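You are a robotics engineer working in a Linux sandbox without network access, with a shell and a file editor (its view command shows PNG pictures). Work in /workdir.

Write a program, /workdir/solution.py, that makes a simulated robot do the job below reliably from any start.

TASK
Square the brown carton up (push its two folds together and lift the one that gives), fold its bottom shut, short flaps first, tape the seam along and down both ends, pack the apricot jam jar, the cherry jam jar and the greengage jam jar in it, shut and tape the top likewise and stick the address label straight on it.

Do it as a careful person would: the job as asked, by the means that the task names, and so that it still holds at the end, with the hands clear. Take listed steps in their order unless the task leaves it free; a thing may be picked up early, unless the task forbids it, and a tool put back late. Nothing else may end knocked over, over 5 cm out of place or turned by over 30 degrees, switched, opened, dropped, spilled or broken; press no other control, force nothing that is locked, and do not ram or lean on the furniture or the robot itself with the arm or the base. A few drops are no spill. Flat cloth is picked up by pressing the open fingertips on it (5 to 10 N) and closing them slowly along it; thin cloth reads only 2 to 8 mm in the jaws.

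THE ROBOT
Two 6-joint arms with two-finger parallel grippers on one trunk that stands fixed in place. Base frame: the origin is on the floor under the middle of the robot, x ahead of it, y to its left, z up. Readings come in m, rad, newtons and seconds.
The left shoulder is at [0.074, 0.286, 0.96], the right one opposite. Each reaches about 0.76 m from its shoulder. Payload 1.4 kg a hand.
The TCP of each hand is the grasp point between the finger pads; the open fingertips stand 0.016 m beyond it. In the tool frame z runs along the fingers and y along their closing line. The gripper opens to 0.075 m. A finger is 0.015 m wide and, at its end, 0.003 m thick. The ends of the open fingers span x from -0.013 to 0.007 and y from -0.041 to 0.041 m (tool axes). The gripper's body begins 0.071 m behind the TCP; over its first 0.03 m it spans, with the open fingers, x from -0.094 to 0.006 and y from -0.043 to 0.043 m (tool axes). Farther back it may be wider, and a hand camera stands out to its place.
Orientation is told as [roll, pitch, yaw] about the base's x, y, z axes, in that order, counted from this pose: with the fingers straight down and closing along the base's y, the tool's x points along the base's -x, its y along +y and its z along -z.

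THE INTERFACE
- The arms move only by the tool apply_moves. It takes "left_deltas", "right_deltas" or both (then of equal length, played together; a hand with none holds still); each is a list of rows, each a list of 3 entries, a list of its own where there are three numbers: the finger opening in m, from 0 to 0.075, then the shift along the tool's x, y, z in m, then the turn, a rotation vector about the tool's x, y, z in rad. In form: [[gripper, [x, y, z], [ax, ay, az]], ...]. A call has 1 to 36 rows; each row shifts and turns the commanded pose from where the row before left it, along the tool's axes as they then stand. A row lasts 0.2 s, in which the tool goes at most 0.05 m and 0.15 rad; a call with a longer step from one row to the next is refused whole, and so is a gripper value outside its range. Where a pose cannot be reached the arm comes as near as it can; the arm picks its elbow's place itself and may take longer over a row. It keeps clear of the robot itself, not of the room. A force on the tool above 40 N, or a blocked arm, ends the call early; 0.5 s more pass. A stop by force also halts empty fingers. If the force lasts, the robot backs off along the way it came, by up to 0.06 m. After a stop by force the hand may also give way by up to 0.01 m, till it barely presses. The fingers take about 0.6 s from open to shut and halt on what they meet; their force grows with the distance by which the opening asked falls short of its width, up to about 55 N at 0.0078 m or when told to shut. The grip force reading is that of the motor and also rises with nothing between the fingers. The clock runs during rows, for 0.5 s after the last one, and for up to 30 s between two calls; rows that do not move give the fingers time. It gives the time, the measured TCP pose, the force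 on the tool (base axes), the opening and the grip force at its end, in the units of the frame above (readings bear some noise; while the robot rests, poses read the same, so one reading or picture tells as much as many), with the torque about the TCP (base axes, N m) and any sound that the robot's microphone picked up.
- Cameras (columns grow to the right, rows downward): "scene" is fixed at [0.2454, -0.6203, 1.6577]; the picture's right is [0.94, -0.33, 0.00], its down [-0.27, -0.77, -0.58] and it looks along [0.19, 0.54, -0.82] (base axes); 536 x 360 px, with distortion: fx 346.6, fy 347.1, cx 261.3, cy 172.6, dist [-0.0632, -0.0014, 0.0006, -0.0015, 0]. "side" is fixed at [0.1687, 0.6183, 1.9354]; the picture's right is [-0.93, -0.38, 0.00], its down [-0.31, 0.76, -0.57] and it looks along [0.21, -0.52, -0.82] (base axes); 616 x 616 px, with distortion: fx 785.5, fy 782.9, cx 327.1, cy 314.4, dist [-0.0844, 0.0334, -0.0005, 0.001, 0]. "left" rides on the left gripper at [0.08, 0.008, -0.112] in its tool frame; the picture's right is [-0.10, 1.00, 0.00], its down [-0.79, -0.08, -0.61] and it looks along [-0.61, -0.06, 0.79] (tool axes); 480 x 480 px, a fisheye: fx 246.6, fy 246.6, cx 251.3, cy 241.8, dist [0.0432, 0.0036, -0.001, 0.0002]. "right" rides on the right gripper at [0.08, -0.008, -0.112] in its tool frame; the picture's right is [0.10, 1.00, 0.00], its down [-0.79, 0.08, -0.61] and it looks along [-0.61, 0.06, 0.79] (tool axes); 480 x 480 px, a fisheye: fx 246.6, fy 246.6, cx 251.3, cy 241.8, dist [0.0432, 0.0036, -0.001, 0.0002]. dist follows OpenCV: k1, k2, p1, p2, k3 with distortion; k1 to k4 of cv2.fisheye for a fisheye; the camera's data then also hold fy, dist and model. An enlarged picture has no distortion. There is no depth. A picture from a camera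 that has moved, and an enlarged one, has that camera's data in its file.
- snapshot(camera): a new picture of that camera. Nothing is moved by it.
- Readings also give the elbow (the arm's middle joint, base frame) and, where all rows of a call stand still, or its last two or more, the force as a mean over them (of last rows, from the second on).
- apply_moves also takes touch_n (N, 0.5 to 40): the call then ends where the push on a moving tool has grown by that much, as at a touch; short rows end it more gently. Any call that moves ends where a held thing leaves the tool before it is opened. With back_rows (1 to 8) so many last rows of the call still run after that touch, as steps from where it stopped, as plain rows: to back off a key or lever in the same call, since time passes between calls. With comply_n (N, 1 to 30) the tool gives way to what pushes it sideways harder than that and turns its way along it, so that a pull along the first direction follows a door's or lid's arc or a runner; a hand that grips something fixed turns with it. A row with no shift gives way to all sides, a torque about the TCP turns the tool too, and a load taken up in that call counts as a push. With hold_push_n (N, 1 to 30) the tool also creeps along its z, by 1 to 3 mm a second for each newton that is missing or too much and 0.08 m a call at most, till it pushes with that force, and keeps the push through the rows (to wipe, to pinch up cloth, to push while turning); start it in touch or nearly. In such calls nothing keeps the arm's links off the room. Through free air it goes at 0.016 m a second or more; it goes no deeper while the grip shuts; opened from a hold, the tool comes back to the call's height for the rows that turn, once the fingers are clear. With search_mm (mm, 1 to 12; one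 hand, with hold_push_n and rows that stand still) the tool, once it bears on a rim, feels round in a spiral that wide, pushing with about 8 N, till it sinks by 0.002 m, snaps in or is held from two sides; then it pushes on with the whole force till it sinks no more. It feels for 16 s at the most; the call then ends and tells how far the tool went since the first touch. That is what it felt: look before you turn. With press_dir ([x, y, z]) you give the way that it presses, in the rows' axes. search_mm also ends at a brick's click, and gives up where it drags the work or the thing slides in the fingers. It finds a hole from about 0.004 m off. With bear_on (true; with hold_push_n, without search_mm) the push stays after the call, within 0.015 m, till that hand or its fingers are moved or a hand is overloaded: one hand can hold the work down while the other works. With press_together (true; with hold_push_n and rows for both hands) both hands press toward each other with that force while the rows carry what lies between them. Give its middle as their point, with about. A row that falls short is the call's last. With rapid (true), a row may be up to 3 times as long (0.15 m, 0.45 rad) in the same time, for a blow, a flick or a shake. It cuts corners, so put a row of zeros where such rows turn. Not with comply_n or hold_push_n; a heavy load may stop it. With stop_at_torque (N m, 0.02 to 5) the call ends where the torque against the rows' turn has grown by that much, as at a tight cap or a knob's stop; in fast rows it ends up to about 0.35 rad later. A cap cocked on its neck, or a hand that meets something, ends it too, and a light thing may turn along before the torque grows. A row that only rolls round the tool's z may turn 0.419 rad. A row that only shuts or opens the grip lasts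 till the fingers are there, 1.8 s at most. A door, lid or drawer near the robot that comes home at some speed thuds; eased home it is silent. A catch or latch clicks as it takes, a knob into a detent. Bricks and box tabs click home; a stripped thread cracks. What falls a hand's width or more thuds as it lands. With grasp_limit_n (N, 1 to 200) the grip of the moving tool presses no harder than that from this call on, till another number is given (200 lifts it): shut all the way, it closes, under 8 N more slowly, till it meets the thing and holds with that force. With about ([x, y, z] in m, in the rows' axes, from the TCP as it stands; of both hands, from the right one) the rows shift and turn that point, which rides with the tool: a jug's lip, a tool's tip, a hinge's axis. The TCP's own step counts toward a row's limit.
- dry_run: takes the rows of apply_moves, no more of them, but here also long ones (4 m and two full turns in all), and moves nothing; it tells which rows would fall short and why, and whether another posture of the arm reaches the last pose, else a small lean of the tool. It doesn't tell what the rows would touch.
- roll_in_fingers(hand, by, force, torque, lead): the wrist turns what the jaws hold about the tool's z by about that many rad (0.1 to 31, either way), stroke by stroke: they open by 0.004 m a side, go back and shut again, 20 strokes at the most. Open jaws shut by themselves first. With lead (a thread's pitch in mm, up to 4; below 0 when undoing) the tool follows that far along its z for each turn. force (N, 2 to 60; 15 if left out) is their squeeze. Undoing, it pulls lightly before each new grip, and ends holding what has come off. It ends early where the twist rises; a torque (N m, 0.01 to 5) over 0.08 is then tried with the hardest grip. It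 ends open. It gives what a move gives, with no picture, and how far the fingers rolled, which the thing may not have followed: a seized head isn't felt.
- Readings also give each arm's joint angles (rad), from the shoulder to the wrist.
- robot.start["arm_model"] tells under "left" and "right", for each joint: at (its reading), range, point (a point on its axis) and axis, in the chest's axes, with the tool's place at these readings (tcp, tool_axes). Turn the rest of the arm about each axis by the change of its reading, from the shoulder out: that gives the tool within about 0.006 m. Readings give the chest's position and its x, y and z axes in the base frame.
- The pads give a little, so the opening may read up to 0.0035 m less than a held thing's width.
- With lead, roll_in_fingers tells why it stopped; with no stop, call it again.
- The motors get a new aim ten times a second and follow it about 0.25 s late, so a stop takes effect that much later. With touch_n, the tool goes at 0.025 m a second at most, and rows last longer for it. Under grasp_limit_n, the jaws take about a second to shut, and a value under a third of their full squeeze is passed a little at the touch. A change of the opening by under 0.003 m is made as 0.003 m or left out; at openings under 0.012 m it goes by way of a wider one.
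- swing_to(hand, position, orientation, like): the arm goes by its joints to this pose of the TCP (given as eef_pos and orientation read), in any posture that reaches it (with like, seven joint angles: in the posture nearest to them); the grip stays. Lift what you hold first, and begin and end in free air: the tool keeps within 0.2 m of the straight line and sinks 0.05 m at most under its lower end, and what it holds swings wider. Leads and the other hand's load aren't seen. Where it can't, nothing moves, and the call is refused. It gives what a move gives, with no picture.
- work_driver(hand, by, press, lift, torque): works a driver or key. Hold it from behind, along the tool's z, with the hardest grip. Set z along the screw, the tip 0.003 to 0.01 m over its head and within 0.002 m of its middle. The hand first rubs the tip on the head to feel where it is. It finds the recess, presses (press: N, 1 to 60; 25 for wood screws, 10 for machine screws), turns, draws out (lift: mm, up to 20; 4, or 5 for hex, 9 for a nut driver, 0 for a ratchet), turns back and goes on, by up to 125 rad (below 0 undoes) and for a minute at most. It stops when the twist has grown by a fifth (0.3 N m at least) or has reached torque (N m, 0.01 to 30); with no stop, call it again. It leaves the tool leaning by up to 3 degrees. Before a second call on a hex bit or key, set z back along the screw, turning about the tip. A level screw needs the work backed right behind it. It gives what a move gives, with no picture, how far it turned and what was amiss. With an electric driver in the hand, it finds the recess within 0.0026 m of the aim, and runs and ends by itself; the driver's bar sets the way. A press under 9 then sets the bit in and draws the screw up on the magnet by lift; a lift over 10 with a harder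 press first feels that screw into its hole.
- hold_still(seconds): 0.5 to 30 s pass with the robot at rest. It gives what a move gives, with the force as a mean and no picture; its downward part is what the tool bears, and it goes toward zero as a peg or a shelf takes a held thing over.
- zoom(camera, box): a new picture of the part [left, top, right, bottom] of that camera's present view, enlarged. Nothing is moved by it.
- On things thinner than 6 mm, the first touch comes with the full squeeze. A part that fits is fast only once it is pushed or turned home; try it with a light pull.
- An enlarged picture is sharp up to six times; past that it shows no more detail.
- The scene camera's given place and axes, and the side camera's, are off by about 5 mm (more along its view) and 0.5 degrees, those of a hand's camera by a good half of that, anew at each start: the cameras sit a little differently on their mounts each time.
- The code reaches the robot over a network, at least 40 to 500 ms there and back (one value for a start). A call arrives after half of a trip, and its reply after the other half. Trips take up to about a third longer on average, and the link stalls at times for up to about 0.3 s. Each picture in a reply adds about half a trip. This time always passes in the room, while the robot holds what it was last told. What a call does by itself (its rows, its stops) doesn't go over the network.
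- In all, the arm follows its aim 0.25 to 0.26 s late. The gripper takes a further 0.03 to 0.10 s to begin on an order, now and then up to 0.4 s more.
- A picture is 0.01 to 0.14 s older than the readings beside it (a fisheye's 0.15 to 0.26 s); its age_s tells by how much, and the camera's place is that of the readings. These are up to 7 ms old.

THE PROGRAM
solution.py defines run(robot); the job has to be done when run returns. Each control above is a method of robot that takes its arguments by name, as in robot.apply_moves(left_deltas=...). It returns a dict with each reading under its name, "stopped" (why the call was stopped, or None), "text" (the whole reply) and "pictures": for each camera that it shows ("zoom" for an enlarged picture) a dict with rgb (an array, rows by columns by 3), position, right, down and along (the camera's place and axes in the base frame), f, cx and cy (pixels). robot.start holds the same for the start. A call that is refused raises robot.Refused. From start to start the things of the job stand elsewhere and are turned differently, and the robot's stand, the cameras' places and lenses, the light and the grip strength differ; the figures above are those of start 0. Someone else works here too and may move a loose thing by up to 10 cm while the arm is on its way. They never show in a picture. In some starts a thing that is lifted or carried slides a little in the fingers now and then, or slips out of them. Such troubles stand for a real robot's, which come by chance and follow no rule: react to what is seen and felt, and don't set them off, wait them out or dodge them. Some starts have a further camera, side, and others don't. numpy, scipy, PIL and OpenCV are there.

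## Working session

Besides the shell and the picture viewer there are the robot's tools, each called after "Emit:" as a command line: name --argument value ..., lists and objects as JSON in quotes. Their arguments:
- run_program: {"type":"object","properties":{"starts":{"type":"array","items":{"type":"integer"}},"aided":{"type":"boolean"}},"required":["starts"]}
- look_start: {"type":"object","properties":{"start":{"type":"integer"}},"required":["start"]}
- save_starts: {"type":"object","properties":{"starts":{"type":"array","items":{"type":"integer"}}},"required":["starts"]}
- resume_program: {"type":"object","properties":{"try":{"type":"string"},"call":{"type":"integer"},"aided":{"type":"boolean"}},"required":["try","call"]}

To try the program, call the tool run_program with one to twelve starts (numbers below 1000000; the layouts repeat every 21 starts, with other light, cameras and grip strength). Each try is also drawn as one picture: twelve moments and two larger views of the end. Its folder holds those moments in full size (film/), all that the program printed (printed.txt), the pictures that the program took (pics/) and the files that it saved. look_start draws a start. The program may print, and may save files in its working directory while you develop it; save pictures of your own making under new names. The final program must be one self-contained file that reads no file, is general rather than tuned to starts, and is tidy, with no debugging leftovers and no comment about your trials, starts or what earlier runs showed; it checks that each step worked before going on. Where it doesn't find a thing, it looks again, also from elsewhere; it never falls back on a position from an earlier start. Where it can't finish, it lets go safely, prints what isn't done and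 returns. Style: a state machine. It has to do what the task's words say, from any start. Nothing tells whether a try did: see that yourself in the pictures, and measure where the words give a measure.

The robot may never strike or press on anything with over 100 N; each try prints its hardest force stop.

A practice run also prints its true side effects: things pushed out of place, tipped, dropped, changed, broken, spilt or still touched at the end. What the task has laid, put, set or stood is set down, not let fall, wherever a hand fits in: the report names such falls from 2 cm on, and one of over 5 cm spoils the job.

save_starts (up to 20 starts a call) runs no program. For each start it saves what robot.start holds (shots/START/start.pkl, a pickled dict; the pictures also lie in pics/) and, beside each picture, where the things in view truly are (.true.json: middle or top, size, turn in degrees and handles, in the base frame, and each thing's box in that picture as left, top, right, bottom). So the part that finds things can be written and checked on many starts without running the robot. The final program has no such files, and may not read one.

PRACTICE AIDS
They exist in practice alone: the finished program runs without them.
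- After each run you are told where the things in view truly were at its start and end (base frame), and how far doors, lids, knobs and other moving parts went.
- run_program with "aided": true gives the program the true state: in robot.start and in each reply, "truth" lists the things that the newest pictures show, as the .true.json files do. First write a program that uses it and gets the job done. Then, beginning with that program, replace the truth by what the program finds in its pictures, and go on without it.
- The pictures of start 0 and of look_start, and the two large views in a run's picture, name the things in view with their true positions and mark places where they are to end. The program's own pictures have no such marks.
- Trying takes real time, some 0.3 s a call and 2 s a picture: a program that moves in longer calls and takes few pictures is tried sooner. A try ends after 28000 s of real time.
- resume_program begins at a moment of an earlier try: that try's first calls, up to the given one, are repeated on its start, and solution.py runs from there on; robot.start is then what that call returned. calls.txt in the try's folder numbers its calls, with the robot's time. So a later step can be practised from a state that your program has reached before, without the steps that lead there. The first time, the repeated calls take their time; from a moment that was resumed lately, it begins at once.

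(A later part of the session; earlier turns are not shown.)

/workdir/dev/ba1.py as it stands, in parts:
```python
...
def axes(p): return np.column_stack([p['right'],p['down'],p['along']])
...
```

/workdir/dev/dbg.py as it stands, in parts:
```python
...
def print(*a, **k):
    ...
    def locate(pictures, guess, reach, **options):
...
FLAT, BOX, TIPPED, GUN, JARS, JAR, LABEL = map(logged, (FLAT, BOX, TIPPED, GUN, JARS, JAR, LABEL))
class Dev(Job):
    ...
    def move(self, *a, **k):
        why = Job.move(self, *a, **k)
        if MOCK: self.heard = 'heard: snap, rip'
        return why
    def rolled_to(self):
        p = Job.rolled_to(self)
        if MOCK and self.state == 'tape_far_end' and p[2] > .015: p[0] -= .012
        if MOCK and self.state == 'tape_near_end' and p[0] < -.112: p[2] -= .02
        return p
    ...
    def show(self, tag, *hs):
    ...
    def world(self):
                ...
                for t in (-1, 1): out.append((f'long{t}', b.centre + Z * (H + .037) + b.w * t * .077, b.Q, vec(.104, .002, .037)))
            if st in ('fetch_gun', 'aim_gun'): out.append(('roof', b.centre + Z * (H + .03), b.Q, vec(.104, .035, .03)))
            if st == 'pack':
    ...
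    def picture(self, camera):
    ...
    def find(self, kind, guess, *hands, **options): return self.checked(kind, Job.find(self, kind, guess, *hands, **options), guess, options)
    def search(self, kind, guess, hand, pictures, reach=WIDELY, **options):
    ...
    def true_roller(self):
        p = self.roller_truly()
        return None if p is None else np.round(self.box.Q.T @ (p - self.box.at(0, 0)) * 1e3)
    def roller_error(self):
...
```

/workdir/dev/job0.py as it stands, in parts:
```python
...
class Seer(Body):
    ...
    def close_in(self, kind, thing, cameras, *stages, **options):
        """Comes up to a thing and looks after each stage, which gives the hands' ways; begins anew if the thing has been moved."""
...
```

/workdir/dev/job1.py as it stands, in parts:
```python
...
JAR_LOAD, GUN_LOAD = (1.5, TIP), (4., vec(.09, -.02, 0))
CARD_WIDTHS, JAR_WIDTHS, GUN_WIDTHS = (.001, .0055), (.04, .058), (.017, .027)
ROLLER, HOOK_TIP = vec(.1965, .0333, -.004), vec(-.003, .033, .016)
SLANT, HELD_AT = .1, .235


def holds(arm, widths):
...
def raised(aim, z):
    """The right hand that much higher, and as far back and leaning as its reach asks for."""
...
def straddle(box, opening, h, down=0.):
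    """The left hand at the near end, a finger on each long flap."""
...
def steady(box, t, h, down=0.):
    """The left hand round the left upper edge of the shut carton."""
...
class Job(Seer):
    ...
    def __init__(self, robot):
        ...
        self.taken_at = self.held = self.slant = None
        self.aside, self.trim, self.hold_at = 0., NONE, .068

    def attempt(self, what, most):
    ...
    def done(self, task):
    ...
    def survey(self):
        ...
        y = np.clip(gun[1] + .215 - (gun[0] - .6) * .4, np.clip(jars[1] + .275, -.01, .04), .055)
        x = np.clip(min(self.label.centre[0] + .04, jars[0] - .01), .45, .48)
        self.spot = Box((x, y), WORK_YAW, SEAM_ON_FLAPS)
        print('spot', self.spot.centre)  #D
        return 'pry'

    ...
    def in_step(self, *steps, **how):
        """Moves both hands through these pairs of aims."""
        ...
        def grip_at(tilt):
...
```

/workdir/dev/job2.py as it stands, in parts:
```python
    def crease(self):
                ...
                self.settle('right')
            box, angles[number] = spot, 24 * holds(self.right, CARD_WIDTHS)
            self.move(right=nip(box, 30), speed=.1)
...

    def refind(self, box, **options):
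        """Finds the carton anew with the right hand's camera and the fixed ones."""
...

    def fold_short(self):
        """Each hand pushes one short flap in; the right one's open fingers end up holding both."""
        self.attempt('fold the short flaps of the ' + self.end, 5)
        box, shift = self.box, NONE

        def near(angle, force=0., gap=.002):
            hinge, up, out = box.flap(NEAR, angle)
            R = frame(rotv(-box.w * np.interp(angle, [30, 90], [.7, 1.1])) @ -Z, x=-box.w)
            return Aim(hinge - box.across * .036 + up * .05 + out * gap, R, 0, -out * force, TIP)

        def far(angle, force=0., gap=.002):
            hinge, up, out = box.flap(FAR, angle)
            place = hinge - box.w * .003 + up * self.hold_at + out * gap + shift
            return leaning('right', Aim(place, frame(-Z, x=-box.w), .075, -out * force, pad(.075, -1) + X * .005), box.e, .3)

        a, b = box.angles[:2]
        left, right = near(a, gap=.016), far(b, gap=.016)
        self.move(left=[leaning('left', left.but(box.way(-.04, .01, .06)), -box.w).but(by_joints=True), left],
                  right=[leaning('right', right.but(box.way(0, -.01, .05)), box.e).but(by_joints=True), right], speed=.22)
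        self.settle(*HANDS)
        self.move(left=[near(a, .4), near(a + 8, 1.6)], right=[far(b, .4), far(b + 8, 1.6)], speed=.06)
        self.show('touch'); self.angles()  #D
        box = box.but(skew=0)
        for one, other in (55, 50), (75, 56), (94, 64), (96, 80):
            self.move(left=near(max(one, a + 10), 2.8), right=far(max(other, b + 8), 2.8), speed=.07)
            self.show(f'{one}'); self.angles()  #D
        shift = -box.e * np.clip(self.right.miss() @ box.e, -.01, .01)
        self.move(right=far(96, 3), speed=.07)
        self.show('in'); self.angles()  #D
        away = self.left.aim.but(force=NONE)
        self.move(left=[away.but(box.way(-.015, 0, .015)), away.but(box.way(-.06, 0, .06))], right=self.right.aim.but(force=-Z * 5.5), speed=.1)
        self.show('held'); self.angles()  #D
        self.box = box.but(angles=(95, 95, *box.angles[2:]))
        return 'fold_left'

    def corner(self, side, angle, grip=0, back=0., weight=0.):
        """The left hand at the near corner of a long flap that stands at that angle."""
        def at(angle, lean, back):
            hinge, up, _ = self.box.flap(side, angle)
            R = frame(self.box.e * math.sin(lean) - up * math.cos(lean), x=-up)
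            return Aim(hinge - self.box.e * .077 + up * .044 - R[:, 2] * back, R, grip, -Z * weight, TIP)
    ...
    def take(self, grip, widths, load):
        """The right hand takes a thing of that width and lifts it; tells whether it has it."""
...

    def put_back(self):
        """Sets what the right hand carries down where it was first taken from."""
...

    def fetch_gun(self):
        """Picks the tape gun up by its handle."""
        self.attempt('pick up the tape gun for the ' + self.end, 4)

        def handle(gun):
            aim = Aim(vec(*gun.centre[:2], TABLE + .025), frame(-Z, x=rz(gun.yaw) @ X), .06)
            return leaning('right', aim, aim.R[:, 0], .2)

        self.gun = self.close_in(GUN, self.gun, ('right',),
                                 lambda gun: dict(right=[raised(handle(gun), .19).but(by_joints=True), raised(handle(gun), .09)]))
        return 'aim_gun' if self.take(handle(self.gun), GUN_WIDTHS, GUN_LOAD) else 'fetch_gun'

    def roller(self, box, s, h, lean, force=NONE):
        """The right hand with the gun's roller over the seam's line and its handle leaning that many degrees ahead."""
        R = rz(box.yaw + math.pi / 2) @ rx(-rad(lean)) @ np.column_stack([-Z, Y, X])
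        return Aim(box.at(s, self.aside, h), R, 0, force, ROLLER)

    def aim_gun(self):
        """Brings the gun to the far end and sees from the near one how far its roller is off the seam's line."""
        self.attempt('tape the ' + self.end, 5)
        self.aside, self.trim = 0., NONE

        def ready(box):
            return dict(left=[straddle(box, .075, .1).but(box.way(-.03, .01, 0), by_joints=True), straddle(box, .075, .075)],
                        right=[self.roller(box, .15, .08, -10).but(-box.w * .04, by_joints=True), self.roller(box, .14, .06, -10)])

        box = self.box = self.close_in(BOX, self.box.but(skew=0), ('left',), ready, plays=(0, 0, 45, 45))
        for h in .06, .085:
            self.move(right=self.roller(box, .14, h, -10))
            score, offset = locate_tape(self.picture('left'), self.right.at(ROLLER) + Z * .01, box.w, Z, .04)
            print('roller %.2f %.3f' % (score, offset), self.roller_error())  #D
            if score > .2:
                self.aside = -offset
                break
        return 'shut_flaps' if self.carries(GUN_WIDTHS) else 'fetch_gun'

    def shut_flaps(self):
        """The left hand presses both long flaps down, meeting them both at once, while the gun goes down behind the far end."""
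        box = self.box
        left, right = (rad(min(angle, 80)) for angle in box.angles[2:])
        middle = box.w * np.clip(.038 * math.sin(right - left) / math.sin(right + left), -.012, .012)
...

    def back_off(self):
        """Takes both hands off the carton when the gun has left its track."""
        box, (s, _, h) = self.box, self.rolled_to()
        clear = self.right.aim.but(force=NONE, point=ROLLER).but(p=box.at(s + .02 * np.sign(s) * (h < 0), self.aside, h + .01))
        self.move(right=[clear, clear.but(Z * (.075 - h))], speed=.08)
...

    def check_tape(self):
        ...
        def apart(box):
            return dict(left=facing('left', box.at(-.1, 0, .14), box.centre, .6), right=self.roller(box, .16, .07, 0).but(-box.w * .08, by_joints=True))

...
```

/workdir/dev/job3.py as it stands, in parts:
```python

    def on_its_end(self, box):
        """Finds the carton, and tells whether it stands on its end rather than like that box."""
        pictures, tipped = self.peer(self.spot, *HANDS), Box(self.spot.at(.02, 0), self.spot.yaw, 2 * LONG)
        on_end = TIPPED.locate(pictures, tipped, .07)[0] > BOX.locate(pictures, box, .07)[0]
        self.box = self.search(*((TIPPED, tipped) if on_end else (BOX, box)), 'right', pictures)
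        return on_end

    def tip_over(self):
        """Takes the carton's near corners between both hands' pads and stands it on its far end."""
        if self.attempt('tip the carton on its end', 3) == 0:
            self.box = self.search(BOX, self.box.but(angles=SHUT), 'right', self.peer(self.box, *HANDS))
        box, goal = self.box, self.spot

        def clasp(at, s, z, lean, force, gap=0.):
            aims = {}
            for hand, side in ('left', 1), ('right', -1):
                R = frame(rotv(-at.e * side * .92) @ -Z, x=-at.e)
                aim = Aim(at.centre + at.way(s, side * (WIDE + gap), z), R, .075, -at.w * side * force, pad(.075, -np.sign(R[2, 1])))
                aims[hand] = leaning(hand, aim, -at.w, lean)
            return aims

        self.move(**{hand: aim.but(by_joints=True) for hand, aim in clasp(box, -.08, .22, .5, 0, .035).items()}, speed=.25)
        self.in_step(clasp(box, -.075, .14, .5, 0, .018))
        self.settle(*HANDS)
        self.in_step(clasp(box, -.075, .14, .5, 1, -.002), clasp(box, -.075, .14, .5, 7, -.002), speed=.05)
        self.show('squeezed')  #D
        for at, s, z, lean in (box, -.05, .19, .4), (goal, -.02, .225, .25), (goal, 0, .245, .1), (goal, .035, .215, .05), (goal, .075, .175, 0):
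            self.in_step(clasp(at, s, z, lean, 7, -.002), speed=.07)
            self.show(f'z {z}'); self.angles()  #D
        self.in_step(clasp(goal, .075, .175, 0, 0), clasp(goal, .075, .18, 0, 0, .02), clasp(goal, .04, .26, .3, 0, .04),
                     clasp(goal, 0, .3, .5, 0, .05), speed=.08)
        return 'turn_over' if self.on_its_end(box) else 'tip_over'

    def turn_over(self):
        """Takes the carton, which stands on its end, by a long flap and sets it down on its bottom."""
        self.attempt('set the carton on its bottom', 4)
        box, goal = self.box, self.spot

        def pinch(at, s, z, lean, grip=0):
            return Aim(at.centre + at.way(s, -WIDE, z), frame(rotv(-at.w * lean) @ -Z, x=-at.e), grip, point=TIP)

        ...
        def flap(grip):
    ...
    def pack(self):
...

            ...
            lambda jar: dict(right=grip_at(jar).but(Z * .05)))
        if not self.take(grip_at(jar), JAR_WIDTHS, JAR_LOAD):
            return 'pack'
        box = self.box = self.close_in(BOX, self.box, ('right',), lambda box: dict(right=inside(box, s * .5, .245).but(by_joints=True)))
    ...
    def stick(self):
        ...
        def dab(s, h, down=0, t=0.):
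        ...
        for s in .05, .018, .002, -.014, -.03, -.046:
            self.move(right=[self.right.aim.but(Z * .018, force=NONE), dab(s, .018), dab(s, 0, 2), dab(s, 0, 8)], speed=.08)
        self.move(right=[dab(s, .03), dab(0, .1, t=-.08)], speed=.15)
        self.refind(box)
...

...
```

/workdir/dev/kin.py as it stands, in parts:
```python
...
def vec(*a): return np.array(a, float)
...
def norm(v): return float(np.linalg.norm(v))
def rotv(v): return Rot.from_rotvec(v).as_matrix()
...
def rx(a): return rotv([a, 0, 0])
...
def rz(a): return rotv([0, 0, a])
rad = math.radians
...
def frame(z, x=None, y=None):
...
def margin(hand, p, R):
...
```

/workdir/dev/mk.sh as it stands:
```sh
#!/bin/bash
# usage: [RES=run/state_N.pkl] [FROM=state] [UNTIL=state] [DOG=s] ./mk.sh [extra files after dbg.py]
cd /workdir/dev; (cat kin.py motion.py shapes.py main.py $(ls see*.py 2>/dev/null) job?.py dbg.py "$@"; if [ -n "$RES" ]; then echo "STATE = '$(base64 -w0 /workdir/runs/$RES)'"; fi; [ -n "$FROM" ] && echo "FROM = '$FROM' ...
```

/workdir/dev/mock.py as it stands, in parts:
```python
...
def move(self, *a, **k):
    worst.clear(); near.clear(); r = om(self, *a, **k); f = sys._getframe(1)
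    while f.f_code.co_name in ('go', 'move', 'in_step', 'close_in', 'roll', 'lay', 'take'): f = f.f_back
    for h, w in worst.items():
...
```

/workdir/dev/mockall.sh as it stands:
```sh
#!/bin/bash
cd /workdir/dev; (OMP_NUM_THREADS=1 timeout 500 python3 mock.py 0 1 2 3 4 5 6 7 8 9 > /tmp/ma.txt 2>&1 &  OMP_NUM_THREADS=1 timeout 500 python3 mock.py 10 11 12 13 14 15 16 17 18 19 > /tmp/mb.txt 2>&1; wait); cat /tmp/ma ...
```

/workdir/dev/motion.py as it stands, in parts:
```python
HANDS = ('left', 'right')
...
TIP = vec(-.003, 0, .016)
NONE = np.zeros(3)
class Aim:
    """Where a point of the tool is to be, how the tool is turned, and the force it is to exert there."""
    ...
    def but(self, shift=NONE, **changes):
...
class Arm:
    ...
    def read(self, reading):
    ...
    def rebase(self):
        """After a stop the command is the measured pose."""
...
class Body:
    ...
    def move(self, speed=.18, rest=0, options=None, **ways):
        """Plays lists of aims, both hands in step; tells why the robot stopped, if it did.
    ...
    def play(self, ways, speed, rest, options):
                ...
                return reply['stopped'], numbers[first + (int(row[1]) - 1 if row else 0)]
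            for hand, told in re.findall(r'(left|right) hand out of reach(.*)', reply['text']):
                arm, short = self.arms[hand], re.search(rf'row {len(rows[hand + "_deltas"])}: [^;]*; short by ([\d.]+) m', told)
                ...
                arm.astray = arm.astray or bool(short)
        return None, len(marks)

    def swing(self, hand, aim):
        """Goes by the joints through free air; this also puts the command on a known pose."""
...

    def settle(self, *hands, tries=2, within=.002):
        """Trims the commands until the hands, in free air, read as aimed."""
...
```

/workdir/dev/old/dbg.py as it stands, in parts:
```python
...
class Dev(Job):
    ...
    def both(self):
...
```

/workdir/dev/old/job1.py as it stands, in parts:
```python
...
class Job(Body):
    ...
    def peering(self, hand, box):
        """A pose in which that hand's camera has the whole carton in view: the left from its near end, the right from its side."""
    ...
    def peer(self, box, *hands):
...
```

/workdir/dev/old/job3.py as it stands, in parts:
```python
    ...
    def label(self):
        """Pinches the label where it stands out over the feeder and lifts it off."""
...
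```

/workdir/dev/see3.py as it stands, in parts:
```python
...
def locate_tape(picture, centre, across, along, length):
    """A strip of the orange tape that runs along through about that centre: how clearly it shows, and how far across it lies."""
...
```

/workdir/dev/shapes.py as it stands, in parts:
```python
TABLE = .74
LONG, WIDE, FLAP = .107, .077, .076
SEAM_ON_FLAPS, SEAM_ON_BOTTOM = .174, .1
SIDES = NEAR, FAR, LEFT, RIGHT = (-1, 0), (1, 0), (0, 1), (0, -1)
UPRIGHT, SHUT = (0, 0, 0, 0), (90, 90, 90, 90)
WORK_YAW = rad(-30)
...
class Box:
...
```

```bash
cd /workdir/dev; mkdir -p bak094; cp *.py bak094/; python3 - <<'E'
import re
def sub(f, a, b, n=1):
    t = open(f).read(); assert t.count(a) >= 1, (f, a[:60]); assert n == 0 or t.count(a) == n, (f, a[:60], t.count(a)); open(f, 'w').write(t.replace(a, b))
def between(f, a, b, new):
    t = open(f).read(); i = t.index(a); j = t.index(b, i); open(f, 'w').write(t[:i] + new + t[j:])

# motion
between('motion.py', "            for hand, told in re.findall(r'(left|right) hand out of reach", "        return None, len(marks)", """            if 'would meet' in reply['text']:
                for hand in ways:
                    self.halt(hand)
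                return 'out of reach', numbers[first]
            for hand in re.findall(r'(left|right) hand out of reach', reply['text']):
                self.arms[hand].astray = True
""")
sub('motion.py', "    def settle(self", '''    def halt(self, hand):
        """Puts the command on the place where the hand stands, after rows that were left out."""
        arm = self.arms[hand]
        arm.rebase()
        try:
            self.swing(hand, arm.aim)
        except self.robot.Refused:
            arm.astray = True

    def settle(self''')

# spot
sub('job1.py', """        x = np.clip(min(self.label.centre[0] + .04, jars[0] - .01), .45, .48)
        self.spot = Box((x, y), WORK_YAW, SEAM_ON_FLAPS)
""", """        leftward = np.clip((y - .02) / .035, 0, 1)
        x = np.clip(min(self.label.centre[0] + .04, jars[0] - .01), .45 + .015 * leftward, .48)
        self.spot = Box((x, y), WORK_YAW + rad(4) * leftward, SEAM_ON_FLAPS)
""")
sub('job1.py', """        self.aside, self.trim, self.hold_at = 0., NONE, .068
""", """        self.aside, self.rise, self.trim, self.sounds = 0., 0., NONE, []
        self.hold_at = .068
""")

between('job2.py', "    def fold_short(self):", "    def put_back(self):", '''    def fold_short(self):
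        """Each hand pushes one short flap in; the right one's open fingers end up holding both."""
        self.attempt('fold the short flaps of the ' + self.end, 6)
        box = self.box

        def near(angle, force=0., gap=.002):
            hinge, up, out = box.flap(NEAR, angle)
            R = frame(rotv(-box.w * np.interp(angle, [30, 90], [.7, 1.1])) @ -Z, x=-box.w)
            return Aim(hinge - box.across * .036 + up * .05 + out * gap, R, 0, -out * force, TIP)

        def far(angle, force=0., gap=.002, higher=0.):
            hinge, up, out = box.flap(FAR, angle)
            place = hinge - box.w * .003 + up * (self.hold_at + higher) + out * gap
            return Aim(place, rotv(box.e * lean) @ frame(-Z, x=-box.w), .075, -out * force, pad(.075, -1) + X * .005)

        def lift_off():
            self.move(left=[near(45), near(20, gap=.02), near(20, gap=.02).but(box.way(-.03, .01, .05))],
                      right=[self.right.aim.but(force=NONE), leaning('right', far(20, gap=.02).but(box.way(0, -.01, .05)), box.e)], speed=.12)

        a, b = (min(angle, SET_ANGLE) for angle in box.angles[:2])
        for lean in np.arange(.3, 1., .025):
            if all(margin('right', aim.tcp, aim.R) > .08 for aim in (far(b, gap=.03), far(60), far(96))):
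                break
        left, right = near(a, gap=.016), far(b, gap=.03)
        self.move(left=[leaning('left', left.but(box.way(-.04, .01, .06)), -box.w).but(by_joints=True), left],
                  right=[leaning('right', right.but(box.way(0, -.01, .05)), box.e).but(by_joints=True), right], speed=.22)
        higher = 0.
        for number in range(3):
            self.move(right=far(b, gap=.014, higher=higher), speed=.08)
            self.settle(*HANDS[number > 0:])
            self.move(left=[near(a, .4), near(a + 8, 1.6)][number > 0:], right=[far(b, .4, higher=higher), far(b + 8, 1.6, higher=higher)], speed=.06)
            self.show('touch'); self.angles()  #D
            error = self.right.miss() @ box.flap(FAR, b + 8)[1] + higher
            print('up error %.4f lean %.2f' % (error, lean))  #D
            if abs(error) < .004 or number == 2:
                break
            self.move(right=far(b, gap=.028, higher=higher), speed=.1)
            higher = np.clip(higher - error, -.012, .012)
        box = box.but(skew=0)
        for one, other in (55, 50), (75, 56), (94, 64), (96, 80):
            self.move(left=near(one, 2.8), right=far(other, 2.8, higher=higher / 2), speed=.07)
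            self.show(f'{one}'); self.angles()  #D
            if other == 50 and box.angles[1] <= SET_ANGLE and self.right.miss() @ box.flap(FAR, other)[2] < -.007:
                lift_off()
                self.hold_at = max(self.hold_at - .004, .058)
                self.refind(box.but(angles=(SET_ANGLE, SET_ANGLE, *box.angles[2:])), skew=.1)
                return 'fold_short'
        shift = -box.e * np.clip((self.right.at(self.right.aim.point) - far(80).p) @ box.e, -.01, .01)
        self.move(right=far(96, 3).but(shift), speed=.07)
        self.show('in'); self.angles()  #D
        away = self.left.aim.but(force=NONE)
        self.move(left=[away.but(box.way(-.015, 0, .015)), away.but(box.way(-.06, 0, .06))], right=self.right.aim.but(force=-Z * 5.5), speed=.1)
        self.show('held'); self.angles()  #D
        self.box = box.but(angles=(95, 95, *box.angles[2:]))
        return 'fold_left'

    def deepest(self, side):
        """How far the left hand can turn a long flap in and keep clear of the other one."""
        return 72 if self.end == 'bottom' else 60 if side == LEFT else 70

    def corner(self, side, angle, grip=0, back=0., weight=0.):
        """The left hand at the near corner of a long flap that stands at that angle."""
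        def at(angle, lean, back):
            hinge, up, _ = self.box.flap(side, angle)
            R = frame(self.box.e * math.sin(lean) - up * math.cos(lean), x=-up)
            return Aim(hinge - self.box.e * (.077 if side == LEFT else .083) + up * .044 - R[:, 2] * back, R, grip, -Z * weight, TIP)

        def poses(lean):
            return [('left', at(0, lean, .055)), ('left', at(self.deepest(side) + 1, lean, 0)), ('left', at(44, lean, .05))]

        return at(angle, first_in_reach(np.arange(1.3, .84, -.05), poses, .06), back)

    def face_long(self, side, plays):
        """Brings the left hand before a long flap and looks at the carton."""
        self.move(left=self.corner(side, 0, .045, .055), speed=.15, rest=1)
        self.box = self.find(BOX, self.box.but(skew=0), 'left', *self.fixed, plays=plays)

    def pinch_long(self, side):
        """Pinches the long flap and turns it half way in; tells whether it has it."""
        angle = self.box.angles[SIDES.index(side)]
        self.move(left=self.corner(side, angle, .045, .045), speed=.15)
        self.settle('left')
        self.move(left=self.corner(side, angle, .045), speed=.08)
        self.move(left=self.corner(side, angle), rest=3)
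        self.show('shut', 'left'); self.angles()  #D
        if holds(self.left, CARD_WIDTHS):
            self.move(left=[self.corner(side, max(turn, angle), weight=4) for turn in (5, 20, 36)], speed=.08)
            self.show('36', 'left'); self.angles()  #D
            if holds(self.left, CARD_WIDTHS):
                return True
            self.move(left=self.corner(side, 10), speed=.08)
        self.move(left=self.left.aim.but(grip=.03), rest=1)
        self.move(left=self.corner(side, 5, .03, .055), speed=.1)
        return False

    def pressing(self, t, h, force=NONE):
        """The right hand, open, over the middle of the carton."""
        return leaning('right', Aim(self.box.at(.01, t, h), frame(-Z, x=-self.box.w), .075, force, TIP + X * .008), self.box.e, .3)

    def fold_left(self):
        """The left hand turns the left long flap in over the short ones; the right hand leaves those and presses it flat."""
        self.face_long(LEFT, (51, 51, 21, 21))
        near, far = self.box.angles[:2]
        if min(near, far) < 62 or not self.pinch_long(LEFT):
            self.hold_at = np.clip(self.hold_at + .003 * (near < 85) - .004 * (far < 85), .058, .073)
            self.move(right=[self.right.aim.but(force=NONE).but(Z * .03), self.pressing(-.02, .09)], speed=.1,
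                      left=self.left.aim.but(self.box.way(-.02, .03, .05)))
            self.refind(self.box.but(angles=(48, 48, *self.box.angles[2:])), skew=.1)
            return 'fold_short'
        angle = self.deepest(LEFT)
        t, h, out = WIDE - .049 * math.sin(rad(angle)), .003 + .049 * math.cos(rad(angle)), self.box.flap(LEFT, angle)[2]
        self.move(right=[self.pressing(-.012, .02), self.pressing(-.02, .06)], speed=.12)
        self.move(left=[self.corner(LEFT, turn, weight=4) for turn in (50, angle)], speed=.08)
        self.show('72', 'left'); self.angles()  #D
        self.move(right=[self.pressing(t - .014, h + .034), self.pressing(t, h, -out * 2), self.pressing(t, h, -out * 6)],
                  left=self.corner(LEFT, angle, weight=1), speed=.08)
        self.show('on it', 'right'); self.angles()  #D
        self.move(left=self.corner(LEFT, angle, .012), rest=1)
        self.move(left=self.corner(LEFT, angle, .012, .05), speed=.1)
        self.move(left=self.corner(LEFT, 30, .03, .07).but(Z * .02), right=self.pressing(.03, 0, -Z * 9), speed=.1, rest=20)
        self.show('flat', 'right'); self.angles()  #D
        self.move(right=[self.pressing(.03, .02, -Z * 3), self.pressing(.03, .045), self.pressing(.01, .1)], speed=.1)
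        self.move(right=peering('right', self.box), speed=.25)
        self.angles('let go')  #D
        self.box = self.box.but(angles=(88, 88, 50, self.box.angles[3]))
        return 'crease_long'

    def crease_long(self):
        """The left hand turns the steeper long flap in until it takes a set."""
        self.attempt('fold the long flaps of the ' + self.end, 6)
        angles = list(self.box.angles)
        number = 2 if angles[2] < angles[3] else 3
        side = SIDES[number]
        self.face_long(side, (0, 0, 21, 21))
        if not self.pinch_long(side):
            return 'crease_long'
        self.move(left=[self.corner(side, angle, weight=4) for angle in (50, self.deepest(side))], speed=.08, rest=20)
        self.show('72', 'left'); self.angles()  #D
        self.move(left=[self.corner(side, 54, weight=2), self.corner(side, 42)], speed=.1)
        self.move(left=self.corner(side, 42, .016), rest=1)
        self.move(left=[self.corner(side, 42, .016, .05), self.corner(side, 42, .016, .055).but(self.box.way(0, .03, .07))], speed=.12)
        self.angles('let go')  #D
        angles[number] = 40
        self.box = self.box.but(angles=angles)
        return 'aim_gun' if self.right.load else 'fetch_gun'

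    def grasp(self, grip):
        """The right hand goes in and shuts, and notes where it has met a thing."""
        self.move(right=grip.but(grip.R[:, 2] * -.04), speed=.1)
        self.move(right=grip, speed=.07)
        self.settle('right', tries=1, within=.004)
        self.move(right=grip.but(grip=0), rest=5)
        self.show('shut', 'right')  #D
        if holds(self.right, (.01, .06)):
            self.taken_at = self.taken_at or grip.but(grip=0)

    def lift(self, grip, widths, load):
        """Lifts what the right hand has grasped, if it is of that width; tells whether it has it."""
        if holds(self.right, widths):
            self.right.load = load
        else:
            self.move(right=grip, rest=2)
        self.move(right=[raised(grip.but(grip=None), z) for z in (.04, .11, .19)], speed=.13)
        return self.carries(widths)

    def carries(self, widths):
        if not holds(self.right, widths):
            self.right.load = None
        return self.right.load is not None

''')
sub('job2.py', "box, angles[number] = spot, 24 * holds(self.right, CARD_WIDTHS)", "box, angles[number] = spot, SET_ANGLE * holds(self.right, CARD_WIDTHS)")
sub('job1.py', "SLANT, HELD_AT = .1, .235\n", "SLANT, HELD_AT, SET_ANGLE = .1, .235, 24\n")

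between('job2.py', "    def fetch_gun(self):", "    def back_off(self):", '''    def fetch_gun(self):
        """Picks the tape gun up by its handle; one that lies too far off to settle in the jaws is first swung nearer."""
        self.attempt('pick up the tape gun for the ' + self.end, 5)

        def handle(gun):
            aim = Aim(vec(*gun.centre[:2], TABLE + .025), frame(-Z, x=rz(gun.yaw) @ X), .06)
            return leaning('right', aim, aim.R[:, 0], .2)

        self.gun = self.close_in(GUN, self.gun, ('right',),
                                 lambda gun: dict(right=[raised(handle(gun), .19).but(by_joints=True), raised(handle(gun), .09)]))
        grip = handle(self.gun)
        self.grasp(grip)
        if self.right.width > GUN_WIDTHS[1]:
            grip = grip.but(point=ROLLER).but(R=rz(.16) @ grip.R).but(point=NONE)
            self.move(right=grip.but(grip=0), speed=.06, rest=1)
            self.gun = Pose(vec(*self.right.p[:2], TABLE), self.gun.yaw + .16)
            self.show('swung', 'right')  #D
        return 'aim_gun' if self.lift(grip, GUN_WIDTHS, GUN_LOAD) else 'fetch_gun'

    def roller(self, box, s, h, lean, force=NONE):
        """The right hand with the gun's roller over the seam's line and its handle leaning that many degrees ahead."""
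        R = rz(box.yaw + math.pi / 2) @ rx(-rad(lean)) @ np.column_stack([-Z, Y, X])
        return Aim(box.at(s, self.aside, h + self.rise), R, 0, force, ROLLER)

    def gun_apart(self, box):
        """The gun out of the left hand's way and view."""
        return self.roller(box, .16, .07, 0).but(-box.w * .08, by_joints=True)

    def aim_gun(self):
        """Brings the gun to the far end and sees from the near one how far its roller is off the seam's line."""
        attempt = self.attempt('tape the ' + self.end, 6)
        self.aside, self.rise, self.trim = 0., 0., NONE

        def ready(box):
            return dict(left=[straddle(box, .075, .1).but(box.way(-.03, .01, 0), by_joints=True), straddle(box, .075, .075)],
                        right=[self.roller(box, .15, .08, -10).but(-box.w * .04, by_joints=True), self.roller(box, .14, .06, -10)])

        box = self.box = self.close_in(BOX, self.box.but(skew=0), ('left',), ready, plays=(0, 0, 45, 45))
        if min(box.angles[2:]) < 29 and attempt < 2:
            self.move(left=straddle(box, .075, .1).but(box.e * -.05), right=self.gun_apart(box))
            return 'crease_long'
        for h in .06, .085:
            self.move(right=self.roller(box, .14, h, -10))
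            score, offset = locate_tape(self.picture('left'), self.right.at(ROLLER) + Z * .01, box.w, Z, .04)
            print('roller %.2f %.3f' % (score, offset), self.roller_error())  #D
            if score > .2:
                self.aside = -offset
                break
        return 'shut_flaps' if self.carries(GUN_WIDTHS) else 'fetch_gun'

    def shut_flaps(self):
        """The left hand presses both long flaps down, meeting them both at once; if they jam, the folding begins anew."""
        box = self.box
        left, right = (rad(min(angle, 80)) for angle in box.angles[2:])
        middle = box.w * np.clip(.038 * math.sin(right - left) / math.sin(right + left), -.012, .012)
        self.move(left=straddle(box, .075, .065).but(middle), speed=.15)
        self.settle('left')
        self.move(left=[straddle(box, .075, h, down).but(middle) for h, down in ((.034, 1), (.025, 6), (.014, 14), (0, 20))], speed=.05)
        self.held = straddle(box, .054, 0, 20).but(middle / 2)
        self.move(left=self.held, rest=2)
        self.show('hold', 'left'); self.angles()  #D
        if self.left.miss()[2] < .018:
            self.box = box.but(angles=SHUT)
            return 'feel_top'
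        self.move(left=[straddle(box, .075, .04), straddle(box, .075, .1).but(box.way(-.03, .03, 0))], right=self.gun_apart(box), speed=.12)
        self.put_back()
        self.refind(box.but(angles=(48, 48, 20, 20)), plays=(0, 0, 45, 45))
        return 'fold_short'

    def rolled_to(self):
        """Where the roller is, in the carton's axes."""
        return self.box.Q.T @ (self.right.at(ROLLER) - self.box.at(0, 0, self.rise))

    def feel_top(self):
        """Sets the roller down beside the seam, where no tape comes off, to feel how high the carton's top is."""
        def beside(s, h, down=0):
            return self.roller(self.box, s, h, 0, -Z * down).but(self.box.w * -.036)

        self.move(right=[beside(.1, .055), beside(.08, .04)], speed=.12)
        self.move(right=[beside(.08, .012, 1), beside(.08, .008, 5)], speed=.05, rest=1)
        print('level', np.round(self.rolled_to() * 1e3), 'true', self.true_roller(), self.heard[7:])  #D
        self.rise = np.clip(self.rolled_to()[2] - RADIUS + .002, -.02, .02)
        self.move(right=[beside(.08, .04), self.roller(self.box, .125, .04, -5)], speed=.12)
        return 'tape_far_end'

    def roll(self, s, h, lean, push, down):
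        """Takes the roller there, pushing it toward the near end and down; tells whether it got near."""
        box = self.box
        aim, free = self.roller(box, s, h, lean, -box.e * push - Z * down), vec(down > 5 or push == 0, 1, down < 2)
        stopped = self.move(right=aim.but(box.Q @ (self.trim * free)), left=self.held.but(force=self.held.force + box.e * push * .7), speed=.05)
        miss = box.Q.T @ (self.right.at(ROLLER) - aim.p)
        self.trim = np.clip(self.trim - .6 * miss * free, -.02, .02)
        self.sounds.append(self.heard)
        print(f'roll {s:.3f} {h:.3f} {lean} {push} {down} at', np.round(self.rolled_to() * 1e3), 'true', self.true_roller(), 'F', np.round(box.Q.T @ self.right.force), self.heard[7:])  #D
        return not stopped and norm(miss) < .036

    def lay(self, back, *steps):
        """Rolls through these steps. Until the tape is heard to come off the roll, it goes back and tries a little to either side.
        Tells whether it was heard."""
        line = self.aside
        for number, shift in enumerate((0, .009, -.009, .018, -.018, 0)):
            self.aside, self.sounds = line + shift, []
            if not all(self.roll(*step) for step in [back] * 2 * (number > 0) + list(steps)):
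                return False
            if ''.join(self.sounds).endswith('rip'):
                return True
        return False

    def tape_far_end(self):
        """Runs the gun up the far end, lifts it round the edge and starts along the seam; again if the tape tears at the edge."""
        again = self.attempt('tape round the far edge of the ' + self.end, 12) < 2
        self.move(right=[self.roller(self.box, .14, h, -10) for h in (.03, -.046)], speed=.12)
        self.roll(.132, -.046, -10, 0, 0)
        self.roll(.121, -.044, -10, 1, 0)
        if not self.lay((.121, -.044, -10, 1, 0), (.117, -.043, -10, 6, 0), (.117, -.026, -10, 7, 0), (.117, -.011, -10, 6, 0)):
            return 'back_off'
        wall = self.rolled_to()[0]
        self.roll(wall + .004, -.006, -10, 1, 0)
        self.trim = self.trim * [0, 1, 1]
        self.roll(wall + .002, .018, -5, 0, 0)
        above = wall - .017, .018, 0, 0, 0
        for _ in range(3):
            self.roll(*above)
            if abs(self.rolled_to()[0] - above[0]) < .004:
                break
        if not self.lay(above, (above[0], RADIUS, 0, 0, 9), (.068, RADIUS, 0, 1.2, 9)):
            return 'back_off'
        if again and 'snap' in ''.join(self.sounds):
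            self.roll(.075, .03, 0, 0, 0)
            return 'tape_far_end'
        return 'tape_seam'

    def tape_seam(self):
        """Runs the gun along the seam; half way, the left hand makes room and holds the carton from the side."""
        box = self.box
        if not self.lay((.07, RADIUS, 0, 0, 2), (.048, RADIUS, 0, 1.2, 9), (.027, RADIUS, 0, 1.2, 9)):
            return 'back_off'
        lifted = self.held.but(box.way(-.03, 0, .03), force=NONE)
        self.move(left=[self.held.but(force=-Z * 3), lifted, lifted.but(box.way(0, .07, .01), R=rotv(-box.e * .5) @ lifted.R),
                        steady(box, .07, .035), steady(box, .055, .015)], speed=.15)
        self.held = steady(box, .055, 0, 14)
        self.move(left=[steady(box, .055, 0, 3), self.held], speed=.06)
        self.show('steady', 'left'); self.angles()  #D
        if not (self.lay((.03, RADIUS, 0, 0, 2), (-.015, RADIUS, 16, 1.2, 9)) and self.lay((-.012, RADIUS, 16, 0, 2), (-.05, RADIUS, 36, 1.2, 9))):
            return 'back_off'
        return 'tape_near_end'

    def tape_near_end(self):
        """Runs the gun over the near edge and down that end, and tips it until its blade cuts; again if the tape tears at the edge."""
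        again = self.attempt('tape round the near edge of the ' + self.end, 12) < 2
        if not self.lay((-.05, RADIUS, 36, 0, 2), (-.072, RADIUS, 54, 1.2, 9), (-.09, RADIUS, 54, 1.2, 7)):
            return 'back_off'
        self.done(f'fold the {self.end} shut')
        level = self.rolled_to()[2]
        for step in range(9):
            self.roll(-.098 - .006 * step, level + .003 - .001 * step, 54, 1.2, 6)
            s, _, h = self.rolled_to()
            if h < level - .018:
                break
        else:
            return 'back_off'
        edge, wall = level - .01, s + .008
        h = min(h, edge - .014)
        self.lay((s, h, 54, -1, 0), (wall - .003, h, 54, -4, 0), (wall, h - .003, 54, -6, 0), (wall, edge - .032, 54, -6, 0), (wall, edge - .046, 54, -6, 0))
        torn = 'snap' in ''.join(self.sounds[-4:-2])
        for lean in 42, 32, 22:
            self.roll(wall, edge - .046, lean, -2, 0)
            if 'snap' in self.heard:
                break
        box = self.box
        clear = [self.roller(box, wall - .018, -.045, 28), self.roller(box, wall - .023, .04, 20)]
        if torn and again:
            self.move(right=[*clear, self.roller(box, -.05, .04, 36)], speed=.12)
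            self.roll(-.05, .018, 36, 0, 0)
            self.roll(-.05, RADIUS, 36, 0, 9)
            return 'tape_near_end'
        self.move(right=[*clear, self.roller(box, -.1, .06, 0).but(-box.w * .05)],
                  left=[steady(box, .055, 0, 8), steady(box, .06, .02), steady(box, .09, .05).but(box.e * -.03)], speed=.12)
        print('left the carton', self.heard)  #D
        return 'check_tape'

''')
sub('job2.py', "right=self.roller(box, .16, .07, 0).but(-box.w * .08, by_joints=True))", "right=self.gun_apart(box))")
sub('job2.py', ".but(p=box.at(s + .02 * np.sign(s) * (h < 0), self.aside, h + .01))", ".but(p=box.at(s + .02 * np.sign(s) * (h < 0), self.aside, h + self.rise + .01))")
sub('job1.py', "ROLLER, HOOK_TIP = vec(.1965, .0333, -.004), vec(-.003, .033, .016)", "ROLLER, RADIUS, HOOK_TIP = vec(.1965, .0333, -.004), .012, vec(-.003, .033, .016)")

# job3
between('job3.py', "    def on_its_end(self, box):", "        def pinch(at, s, z, lean, grip=0):", '''    def on_its_end(self, box):
        """Finds the carton, and tells whether it stands on its end rather than like that box."""
        pictures, tipped = self.peer(self.spot, *HANDS), Box(self.spot.at(.02, 0), self.spot.yaw, SEAM_ON_END)
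        on_end = TIPPED.locate(pictures, tipped, .1)[0] > BOX.locate(pictures, box, .1)[0]
        self.box = self.search(*((TIPPED, tipped) if on_end else (BOX, box)), 'right', pictures)
        return on_end

    def tip_over(self):
        """Takes the carton's near corners between both hands' pads and stands it on its far end, at its spot."""
        if self.attempt('stand the carton on its end', 5) == 0:
            self.box = self.search(BOX, self.box.but(angles=SHUT), 'right', self.peer(self.box, *HANDS))
        box, goal = self.box, self.spot

        def clasp(at, s, z, lean, force, gap=0.):
            aims = {}
            for hand, side in ('left', 1), ('right', -1):
                R = frame(rotv(-at.e * side * .92) @ -Z, x=-at.e)
                aim = Aim(at.centre + at.way(s, side * (WIDE + gap), z), R, .075, -at.w * side * force, pad(.075, -np.sign(R[2, 1])))
                aims[hand] = leaning(hand, aim, -at.w, lean)
            return aims

        if box.seam == SEAM_ON_END:
            (s, z, lean), lifting = (.05, .178, .1), [(box, .04, .215, .1), (box, .02, .245, .1)]
        else:
            (s, z, lean), lifting = (-.075, .14, .5), [(box, -.05, .19, .4), (goal, -.02, .225, .25)]
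        self.move(**{hand: aim.but(by_joints=True) for hand, aim in clasp(box, s - .005, z + .08, lean, 0, .035).items()}, speed=.25)
        self.in_step(clasp(box, s, z, lean, 0, .018))
        self.settle(*HANDS)
        self.in_step(clasp(box, s, z, lean, 1, -.002), clasp(box, s, z, lean, 9, -.002), speed=.05)
        self.show('squeezed')  #D
        for at, s, z, lean in *lifting, (goal, 0, .245, .1), (goal, .035, .215, .05), (goal, .075, .175, 0):
            self.in_step(clasp(at, s, z, lean, 9, -.002), speed=.07)
            self.show(f'z {z}'); self.angles()  #D
        self.in_step(clasp(goal, .075, .175, 0, 0), clasp(goal, .075, .18, 0, 0, .02), clasp(goal, .04, .26, .3, 0, .04),
                     clasp(goal, 0, .3, .5, 0, .05), speed=.08)
        return 'turn_over' if self.on_its_end(goal.but(angles=SHUT)) else 'tip_over'

    def turn_over(self):
        """Takes the carton, which stands on its end, by a long flap and sets it down on its bottom."""
        box, goal = self.box, self.spot.but(centre=self.spot.at(.012, 0))
        if norm((box.centre - goal.centre)[:2]) > .045 or abs(box.yaw - goal.yaw) > .27:
            return 'tip_over'
        self.attempt('set the carton on its bottom', 4)

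''')
sub('shapes.py', "SEAM_ON_FLAPS, SEAM_ON_BOTTOM = .174, .1", "SEAM_ON_FLAPS, SEAM_ON_BOTTOM, SEAM_ON_END = .174, .1, 2 * LONG")
sub('job3.py', """        if not self.take(grip_at(jar), JAR_WIDTHS, JAR_LOAD):
""", """        self.grasp(grip_at(jar))
        if not self.lift(grip_at(jar), JAR_WIDTHS, JAR_LOAD):
""")
sub('job3.py', """            self.move(right=[self.right.aim.but(Z * .018, force=NONE), dab(s, .018), dab(s, 0, 2), dab(s, 0, 8)], speed=.08)
""", """            self.move(right=[self.right.aim.but(Z * .018, force=NONE), dab(s, .018)], speed=.1)
            self.move(right=[dab(s, .002, 1), dab(s, 0, 7)], speed=.04)
""")
# dbg
sub('dbg.py', "if MOCK: self.heard = 'heard: snap, rip'", "if MOCK: self.heard = 'heard: snap, rip' if __import__('os').environ.get('SNAP') else 'heard: rip'")
sub('dbg.py', "        if MOCK and self.state == 'tape_far_end' and p[2] > .015: p[0] -= .012\n", "")
sub('dbg.py', "p[0] < -.112: p[2] -= .02", "p[0] < -.112: p[2] -= .025")
sub('dbg.py', "            if st in ('fetch_gun', 'aim_gun'):", "            if st in ('fetch_gun', 'aim_gun', 'shut_flaps'):")
sub('dbg.py', "return None if p is None else np.round(self.box.Q.T @ (p - self.box.at(0, 0)) * 1e3)", "return None if p is None else np.round(self.box.Q.T @ (p - self.box.at(0, 0)) * 1e3)")
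E
grep -n "LONG, WIDE" shapes.py; grep -n "def locate_box" -A32 see1.py; grep -n "def locate_tipped" -A16 see*.py; DOG=2600 ./mk.sh
```

```text
4:LONG, WIDE, FLAP = .107, .077, .076
see2.py:161:def locate_tipped(pictures, guess, reach):
see2.py-162-    """The carton that stands on its far end, with its open top toward the robot, and how well it fits."""
see2.py-163-    edges, panels = carton_shape(SEAM_ON_BOTTOM, UPRIGHT)
see2.py-164-    turn, shift = np.array([[0, 0, -1.], [0, 1, 0], [-1, 0, 0]]), vec(.086, 0, LONG + .002)
see2.py-165-    shape = np.array(edges) @ turn + shift, [(corner @ turn + shift, a @ turn, b @ turn) for corner, a, b in panels]
see2.py-166-    pose, score = fitted(pictures, shape, vec(*guess.centre[:2], guess.yaw, 0), (reach, reach, min(reach * 8, .6), 0))
see2.py-167-    return score, Box(pose[:2], pose[2], 2 * LONG)
see2.py-168-
see2.py-169-
see2.py-170-def locate_flat(pictures, guess, reach):
see2.py-171-    """The flat carton near the guess, and how well it fits."""
see2.py-172-    corners = [vec(-.124, -.18, 0), vec(.124, -.18, 0), vec(.124, .18, 0), vec(-.124, .18, 0)]
see2.py-173-    edges = [(corners[k - 1] + Z * z, corners[k] + Z * z) for k in range(4) for z in (.001, .01)]
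see2.py-174-    edges += [(vec(x * .05, .03, .011), vec(x * .122, .03, .011)) for x in (-1, 1)] * 3
see2.py-175-    panels = [(corners[0] + Z * .01, X * .248, Y * .36)]
see2.py-176-    pose, score = fitted(pictures, (edges, panels), vec(*guess.centre[:2], guess.yaw, 0), (reach, reach, min(reach * 4, .5), 0))
see2.py-177-    return score, Flat(pose[:2], pose[2])
ok
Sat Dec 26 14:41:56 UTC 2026
```

```bash
cd /workdir/dev; sed -i 's/(s, z, lean), lifting = (.05, .178, .1)/(s, z, lean), lifting = (.055, .178, .1)/' job3.py; sed -i 's/    return score, Box(pose\[:2\], pose\[2\], 2 \* LONG)/    return score, Box(pose[:2], pose[2], SEAM_ON_END)/' see2.py; sed -i "s/'close_in', 'roll', 'lay', 'take')/'close_in', 'roll', 'lay', 'grasp', 'lift', '<genexpr>')/" mock.py; DOG=2600 ./mk.sh; ./mockall.sh
```

```text
ok
sim time 734 pictures 97
shut_flaps 0 left roof finger -12mm line 1465 (start 1) n=10
tape_seam 0 GUARD  -0mm line 1544 (start 2) n=10
crease 0 right long-1 stick -1mm line 1206 (start 8) n=5
fold_short 0 right long-1 body -2mm line 1272 (start 5) n=3
pack 1731 MARGIN right -0.00 [0.63 1.38 0.24 1.44 1.19 1.06] [0.425 0.087 0.84 ] (start 8) n=3
fold_left 1342 MARGIN left 0.04 [ 1.    0.56  2.72 -1.5   2.31 -0.92] [0.366 0.082 0.869] (start 2) n=1
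pack 1724 MARGIN right 0.00 [0.63 1.39 0.27 1.41 1.19 1.06] [0.425 0.088 0.831] (start 8) n=2
pack 1726 MARGIN right -0.00 [0.63 1.45 0.24 1.4  1.2  1.06] [0.425 0.087 0.808] (start 8) n=2
pack 1728 MARGIN right -0.00 [0.63 1.45 0.24 1.4  1.2  1.06] [0.425 0.087 0.806] (start 8) n=2
pack 1730 MARGIN right -0.00 [0.63 1.45 0.24 1.4  1.2  1.06] [0.425 0.087 0.808] (start 8) n=2
crease 1202 MARGIN right 0.03 [ 0.47  1.14  0.47  0.99  1.2  -0.54] [0.574 0.007 0.9  ] (start 8) n=2
crease 1203 MARGIN right 0.03 [ 0.47  1.14  0.47  0.99  1.2  -0.54] [0.574 0.007 0.9  ] (start 8) n=2
park 893 MARGIN left 0.02 [0.38 0.17 1.45 1.52 1.56 0.37] [0.307 0.182 1.027] (start 8) n=1
fetch_gun 0 right ~carton body -13mm line 1417 (start 8) n=1
put_back 0 right ~carton body -14mm line 1397 (start 8) n=1
sim time 736 pictures 97
crease 0 right long-1 stick 3mm line 1206 (start 10) n=3
fold_short 0 right long-1 body 7mm line 1272 (start 10) n=1
fetch_gun 0 right ~carton body 6mm line 1414 (start 10) n=1
shut_flaps 0 left roof finger -12mm line 1465 (start 15) n=10
tape_seam 0 GUARD  -0mm line 1544 (start 10) n=10
put_back 0 right ~carton body 6mm line 1397 (start 10) n=1
pack 1731 MARGIN right 0.04 [0.52 1.24 0.53 1.43 1.25 1.02] [0.439 0.02  0.84 ] (start 10) n=1
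fetch_gun 0 right roof body 7mm line 1414 (start 10) n=1
fetch_label 0 left label feeder finger 2mm line 1758 (start 14) n=10
pack 1724 MARGIN right 0.05 [0.61 1.24 0.54 1.42 1.27 1.11] [0.41  0.052 0.831] (start 15) n=1
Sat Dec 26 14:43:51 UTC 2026
```

```bash
cd /workdir/dev; sed -i "s/return leaning('right', aim, aim.R\[:, 0\], .2)/return leaning('right', aim, aim.R[:, 0])/" job2.py; sed -i 's/self.spot.but(centre=self.spot.at(.012, 0))/self.spot.but(centre=self.spot.at(.008, 0))/' job3.py; sed -i "s/if st in ('fetch_gun', 'aim_gun', 'shut_flaps'):/if st in ('fetch_gun', 'aim_gun'):/" dbg.py; DOG=2600 ./mk.sh; (OMP_NUM_THREADS=1 timeout 200 python3 mock.py 8 10 2 > /tmp/ma.txt 2>&1 & SNAP=1 OMP_NUM_THREADS=1 timeout 200 python3 mock.py 5 15 > /tmp/mb.txt 2>&1; wait); cat /tmp/ma.txt /tmp/mb.txt | grep -v -e LEAD -e blade; grep -h '^spot' ../runs/094_start*/log.txt | sort | uniq -c
```

```text
ok
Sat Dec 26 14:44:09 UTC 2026
sim time 739 pictures 97
park 893 MARGIN left 0.02 [0.38 0.17 1.45 1.52 1.56 0.37] [0.307 0.182 1.027] (start 8) n=1
pry 0 right TRUNK  -5mm line 1087 (start 8) n=1
crease 0 right long-1 stick -1mm line 1206 (start 8) n=3
fold_short 0 right long-1 body -2mm line 1272 (start 8) n=2
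fetch_gun 0 right ~carton body -14mm line 1417 (start 8) n=2
tape_seam 0 GUARD  -0mm line 1544 (start 2) n=3
put_back 0 right ~carton body -14mm line 1404 (start 8) n=2
put_back 0 right ~table roll 1mm line 1398 (start 10) n=3
pack 1724 MARGIN right -0.01 [0.64 1.4  0.24 1.44 1.2  1.07] [0.421 0.089 0.831] (start 8) n=2
pack 1726 MARGIN right -0.01 [0.64 1.41 0.24 1.43 1.2  1.07] [0.421 0.089 0.826] (start 8) n=2
pack 1728 MARGIN right 0.01 [0.64 1.37 0.41 1.31 1.2  1.07] [0.421 0.089 0.806] (start 8) n=1
pack 1730 MARGIN right 0.01 [0.64 1.37 0.39 1.32 1.2  1.07] [0.421 0.089 0.808] (start 8) n=1
pack 1731 MARGIN right 0.01 [0.64 1.3  0.4  1.35 1.19 1.07] [0.421 0.088 0.84 ] (start 8) n=1
pack 0 right long-1 finger 8mm line 1731 (start 8) n=1
crease 1202 MARGIN right 0.05 [ 0.48  1.1   0.54  0.95  1.2  -0.53] [0.571 0.009 0.9  ] (start 8) n=1
crease 1203 MARGIN right 0.05 [ 0.48  1.1   0.54  0.95  1.2  -0.53] [0.571 0.009 0.9  ] (start 8) n=1
pack 0 right cherry jam jar finger 6mm line 1718 (start 2) n=2
fetch_label 0 left label feeder finger 6mm line 1758 (start 2) n=2
fold_left 1342 MARGIN left 0.03 [ 1.    0.56  2.73 -1.51  2.32 -0.92] [0.363 0.084 0.869] (start 2) n=1
5 END stick t=891.0 retries {'tape round the far edge of the bottom': 3, 'tape round the near edge of the bottom': 3, 'tape round the far edge of the top': 3, 'tape round the near edge of the top': 3} undone 0 []
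15 END stick t=889.8 retries {'tape round the far edge of the bottom': 3, 'tape round the near edge of the bottom': 3, 'tape round the far edge of the top': 3, 'tape round the near edge of the top': 3} undone 0 []
sim time 890 pictures 97
crease 0 right long-1 stick -1mm line 1206 (start 5) n=2
fold_short 0 right long-1 body -2mm line 1272 (start 5) n=1
tape_seam 0 GUARD  0mm line 1544 (start 5) n=2
put_back 0 right ~table roll 3mm line 1398 (start 5) n=2
pack 0 right cherry jam jar finger 6mm line 1718 (start 15) n=2
pack 0 right greengage jam jar finger 6mm line 1718 (start 5) n=1
pack 1724 MARGIN right -0.01 [0.64 1.4  0.24 1.44 1.2  1.07] [0.421 0.088 0.831] (start 5) n=1
pack 1726 MARGIN right -0.01 [0.64 1.44 0.24 1.42 1.21 1.07] [0.42  0.087 0.808] (start 5) n=1
pack 1728 MARGIN right -0.01 [0.64 1.45 0.24 1.42 1.21 1.07] [0.42  0.087 0.806] (start 5) n=1
pack 1730 MARGIN right -0.01 [0.64 1.44 0.24 1.42 1.21 1.07] [0.42  0.087 0.808] (start 5) n=1
pack 1731 MARGIN right 0.00 [0.64 1.39 0.31 1.39 1.21 1.07] [0.421 0.087 0.819] (start 5) n=1
pack 0 right long-1 finger 8mm line 1731 (start 5) n=1
fetch_label 0 left label feeder finger 3mm line 1758 (start 15) n=2
pry 0 right TRUNK  -3mm line 1087 (start 15) n=1
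turn_over 0 left TRUNK  2mm line 1673 (start 15) n=1
fetch_label 0 left TRUNK  -0mm line 1752 (start 15) n=1
      5 spot [ 0.45 -0.01  0.74]
      1 spot [ 0.4637 -0.01    0.74  ]
      1 spot [ 0.468  -0.0033  0.74  ]
      1 spot [ 0.471 -0.01   0.74 ]
      1 spot [0.45   0.0053 0.74  ]
      1 spot [0.45   0.0337 0.74  ]
      1 spot [0.45   0.0529 0.74  ]
      1 spot [0.45  0.055 0.74 ]
```

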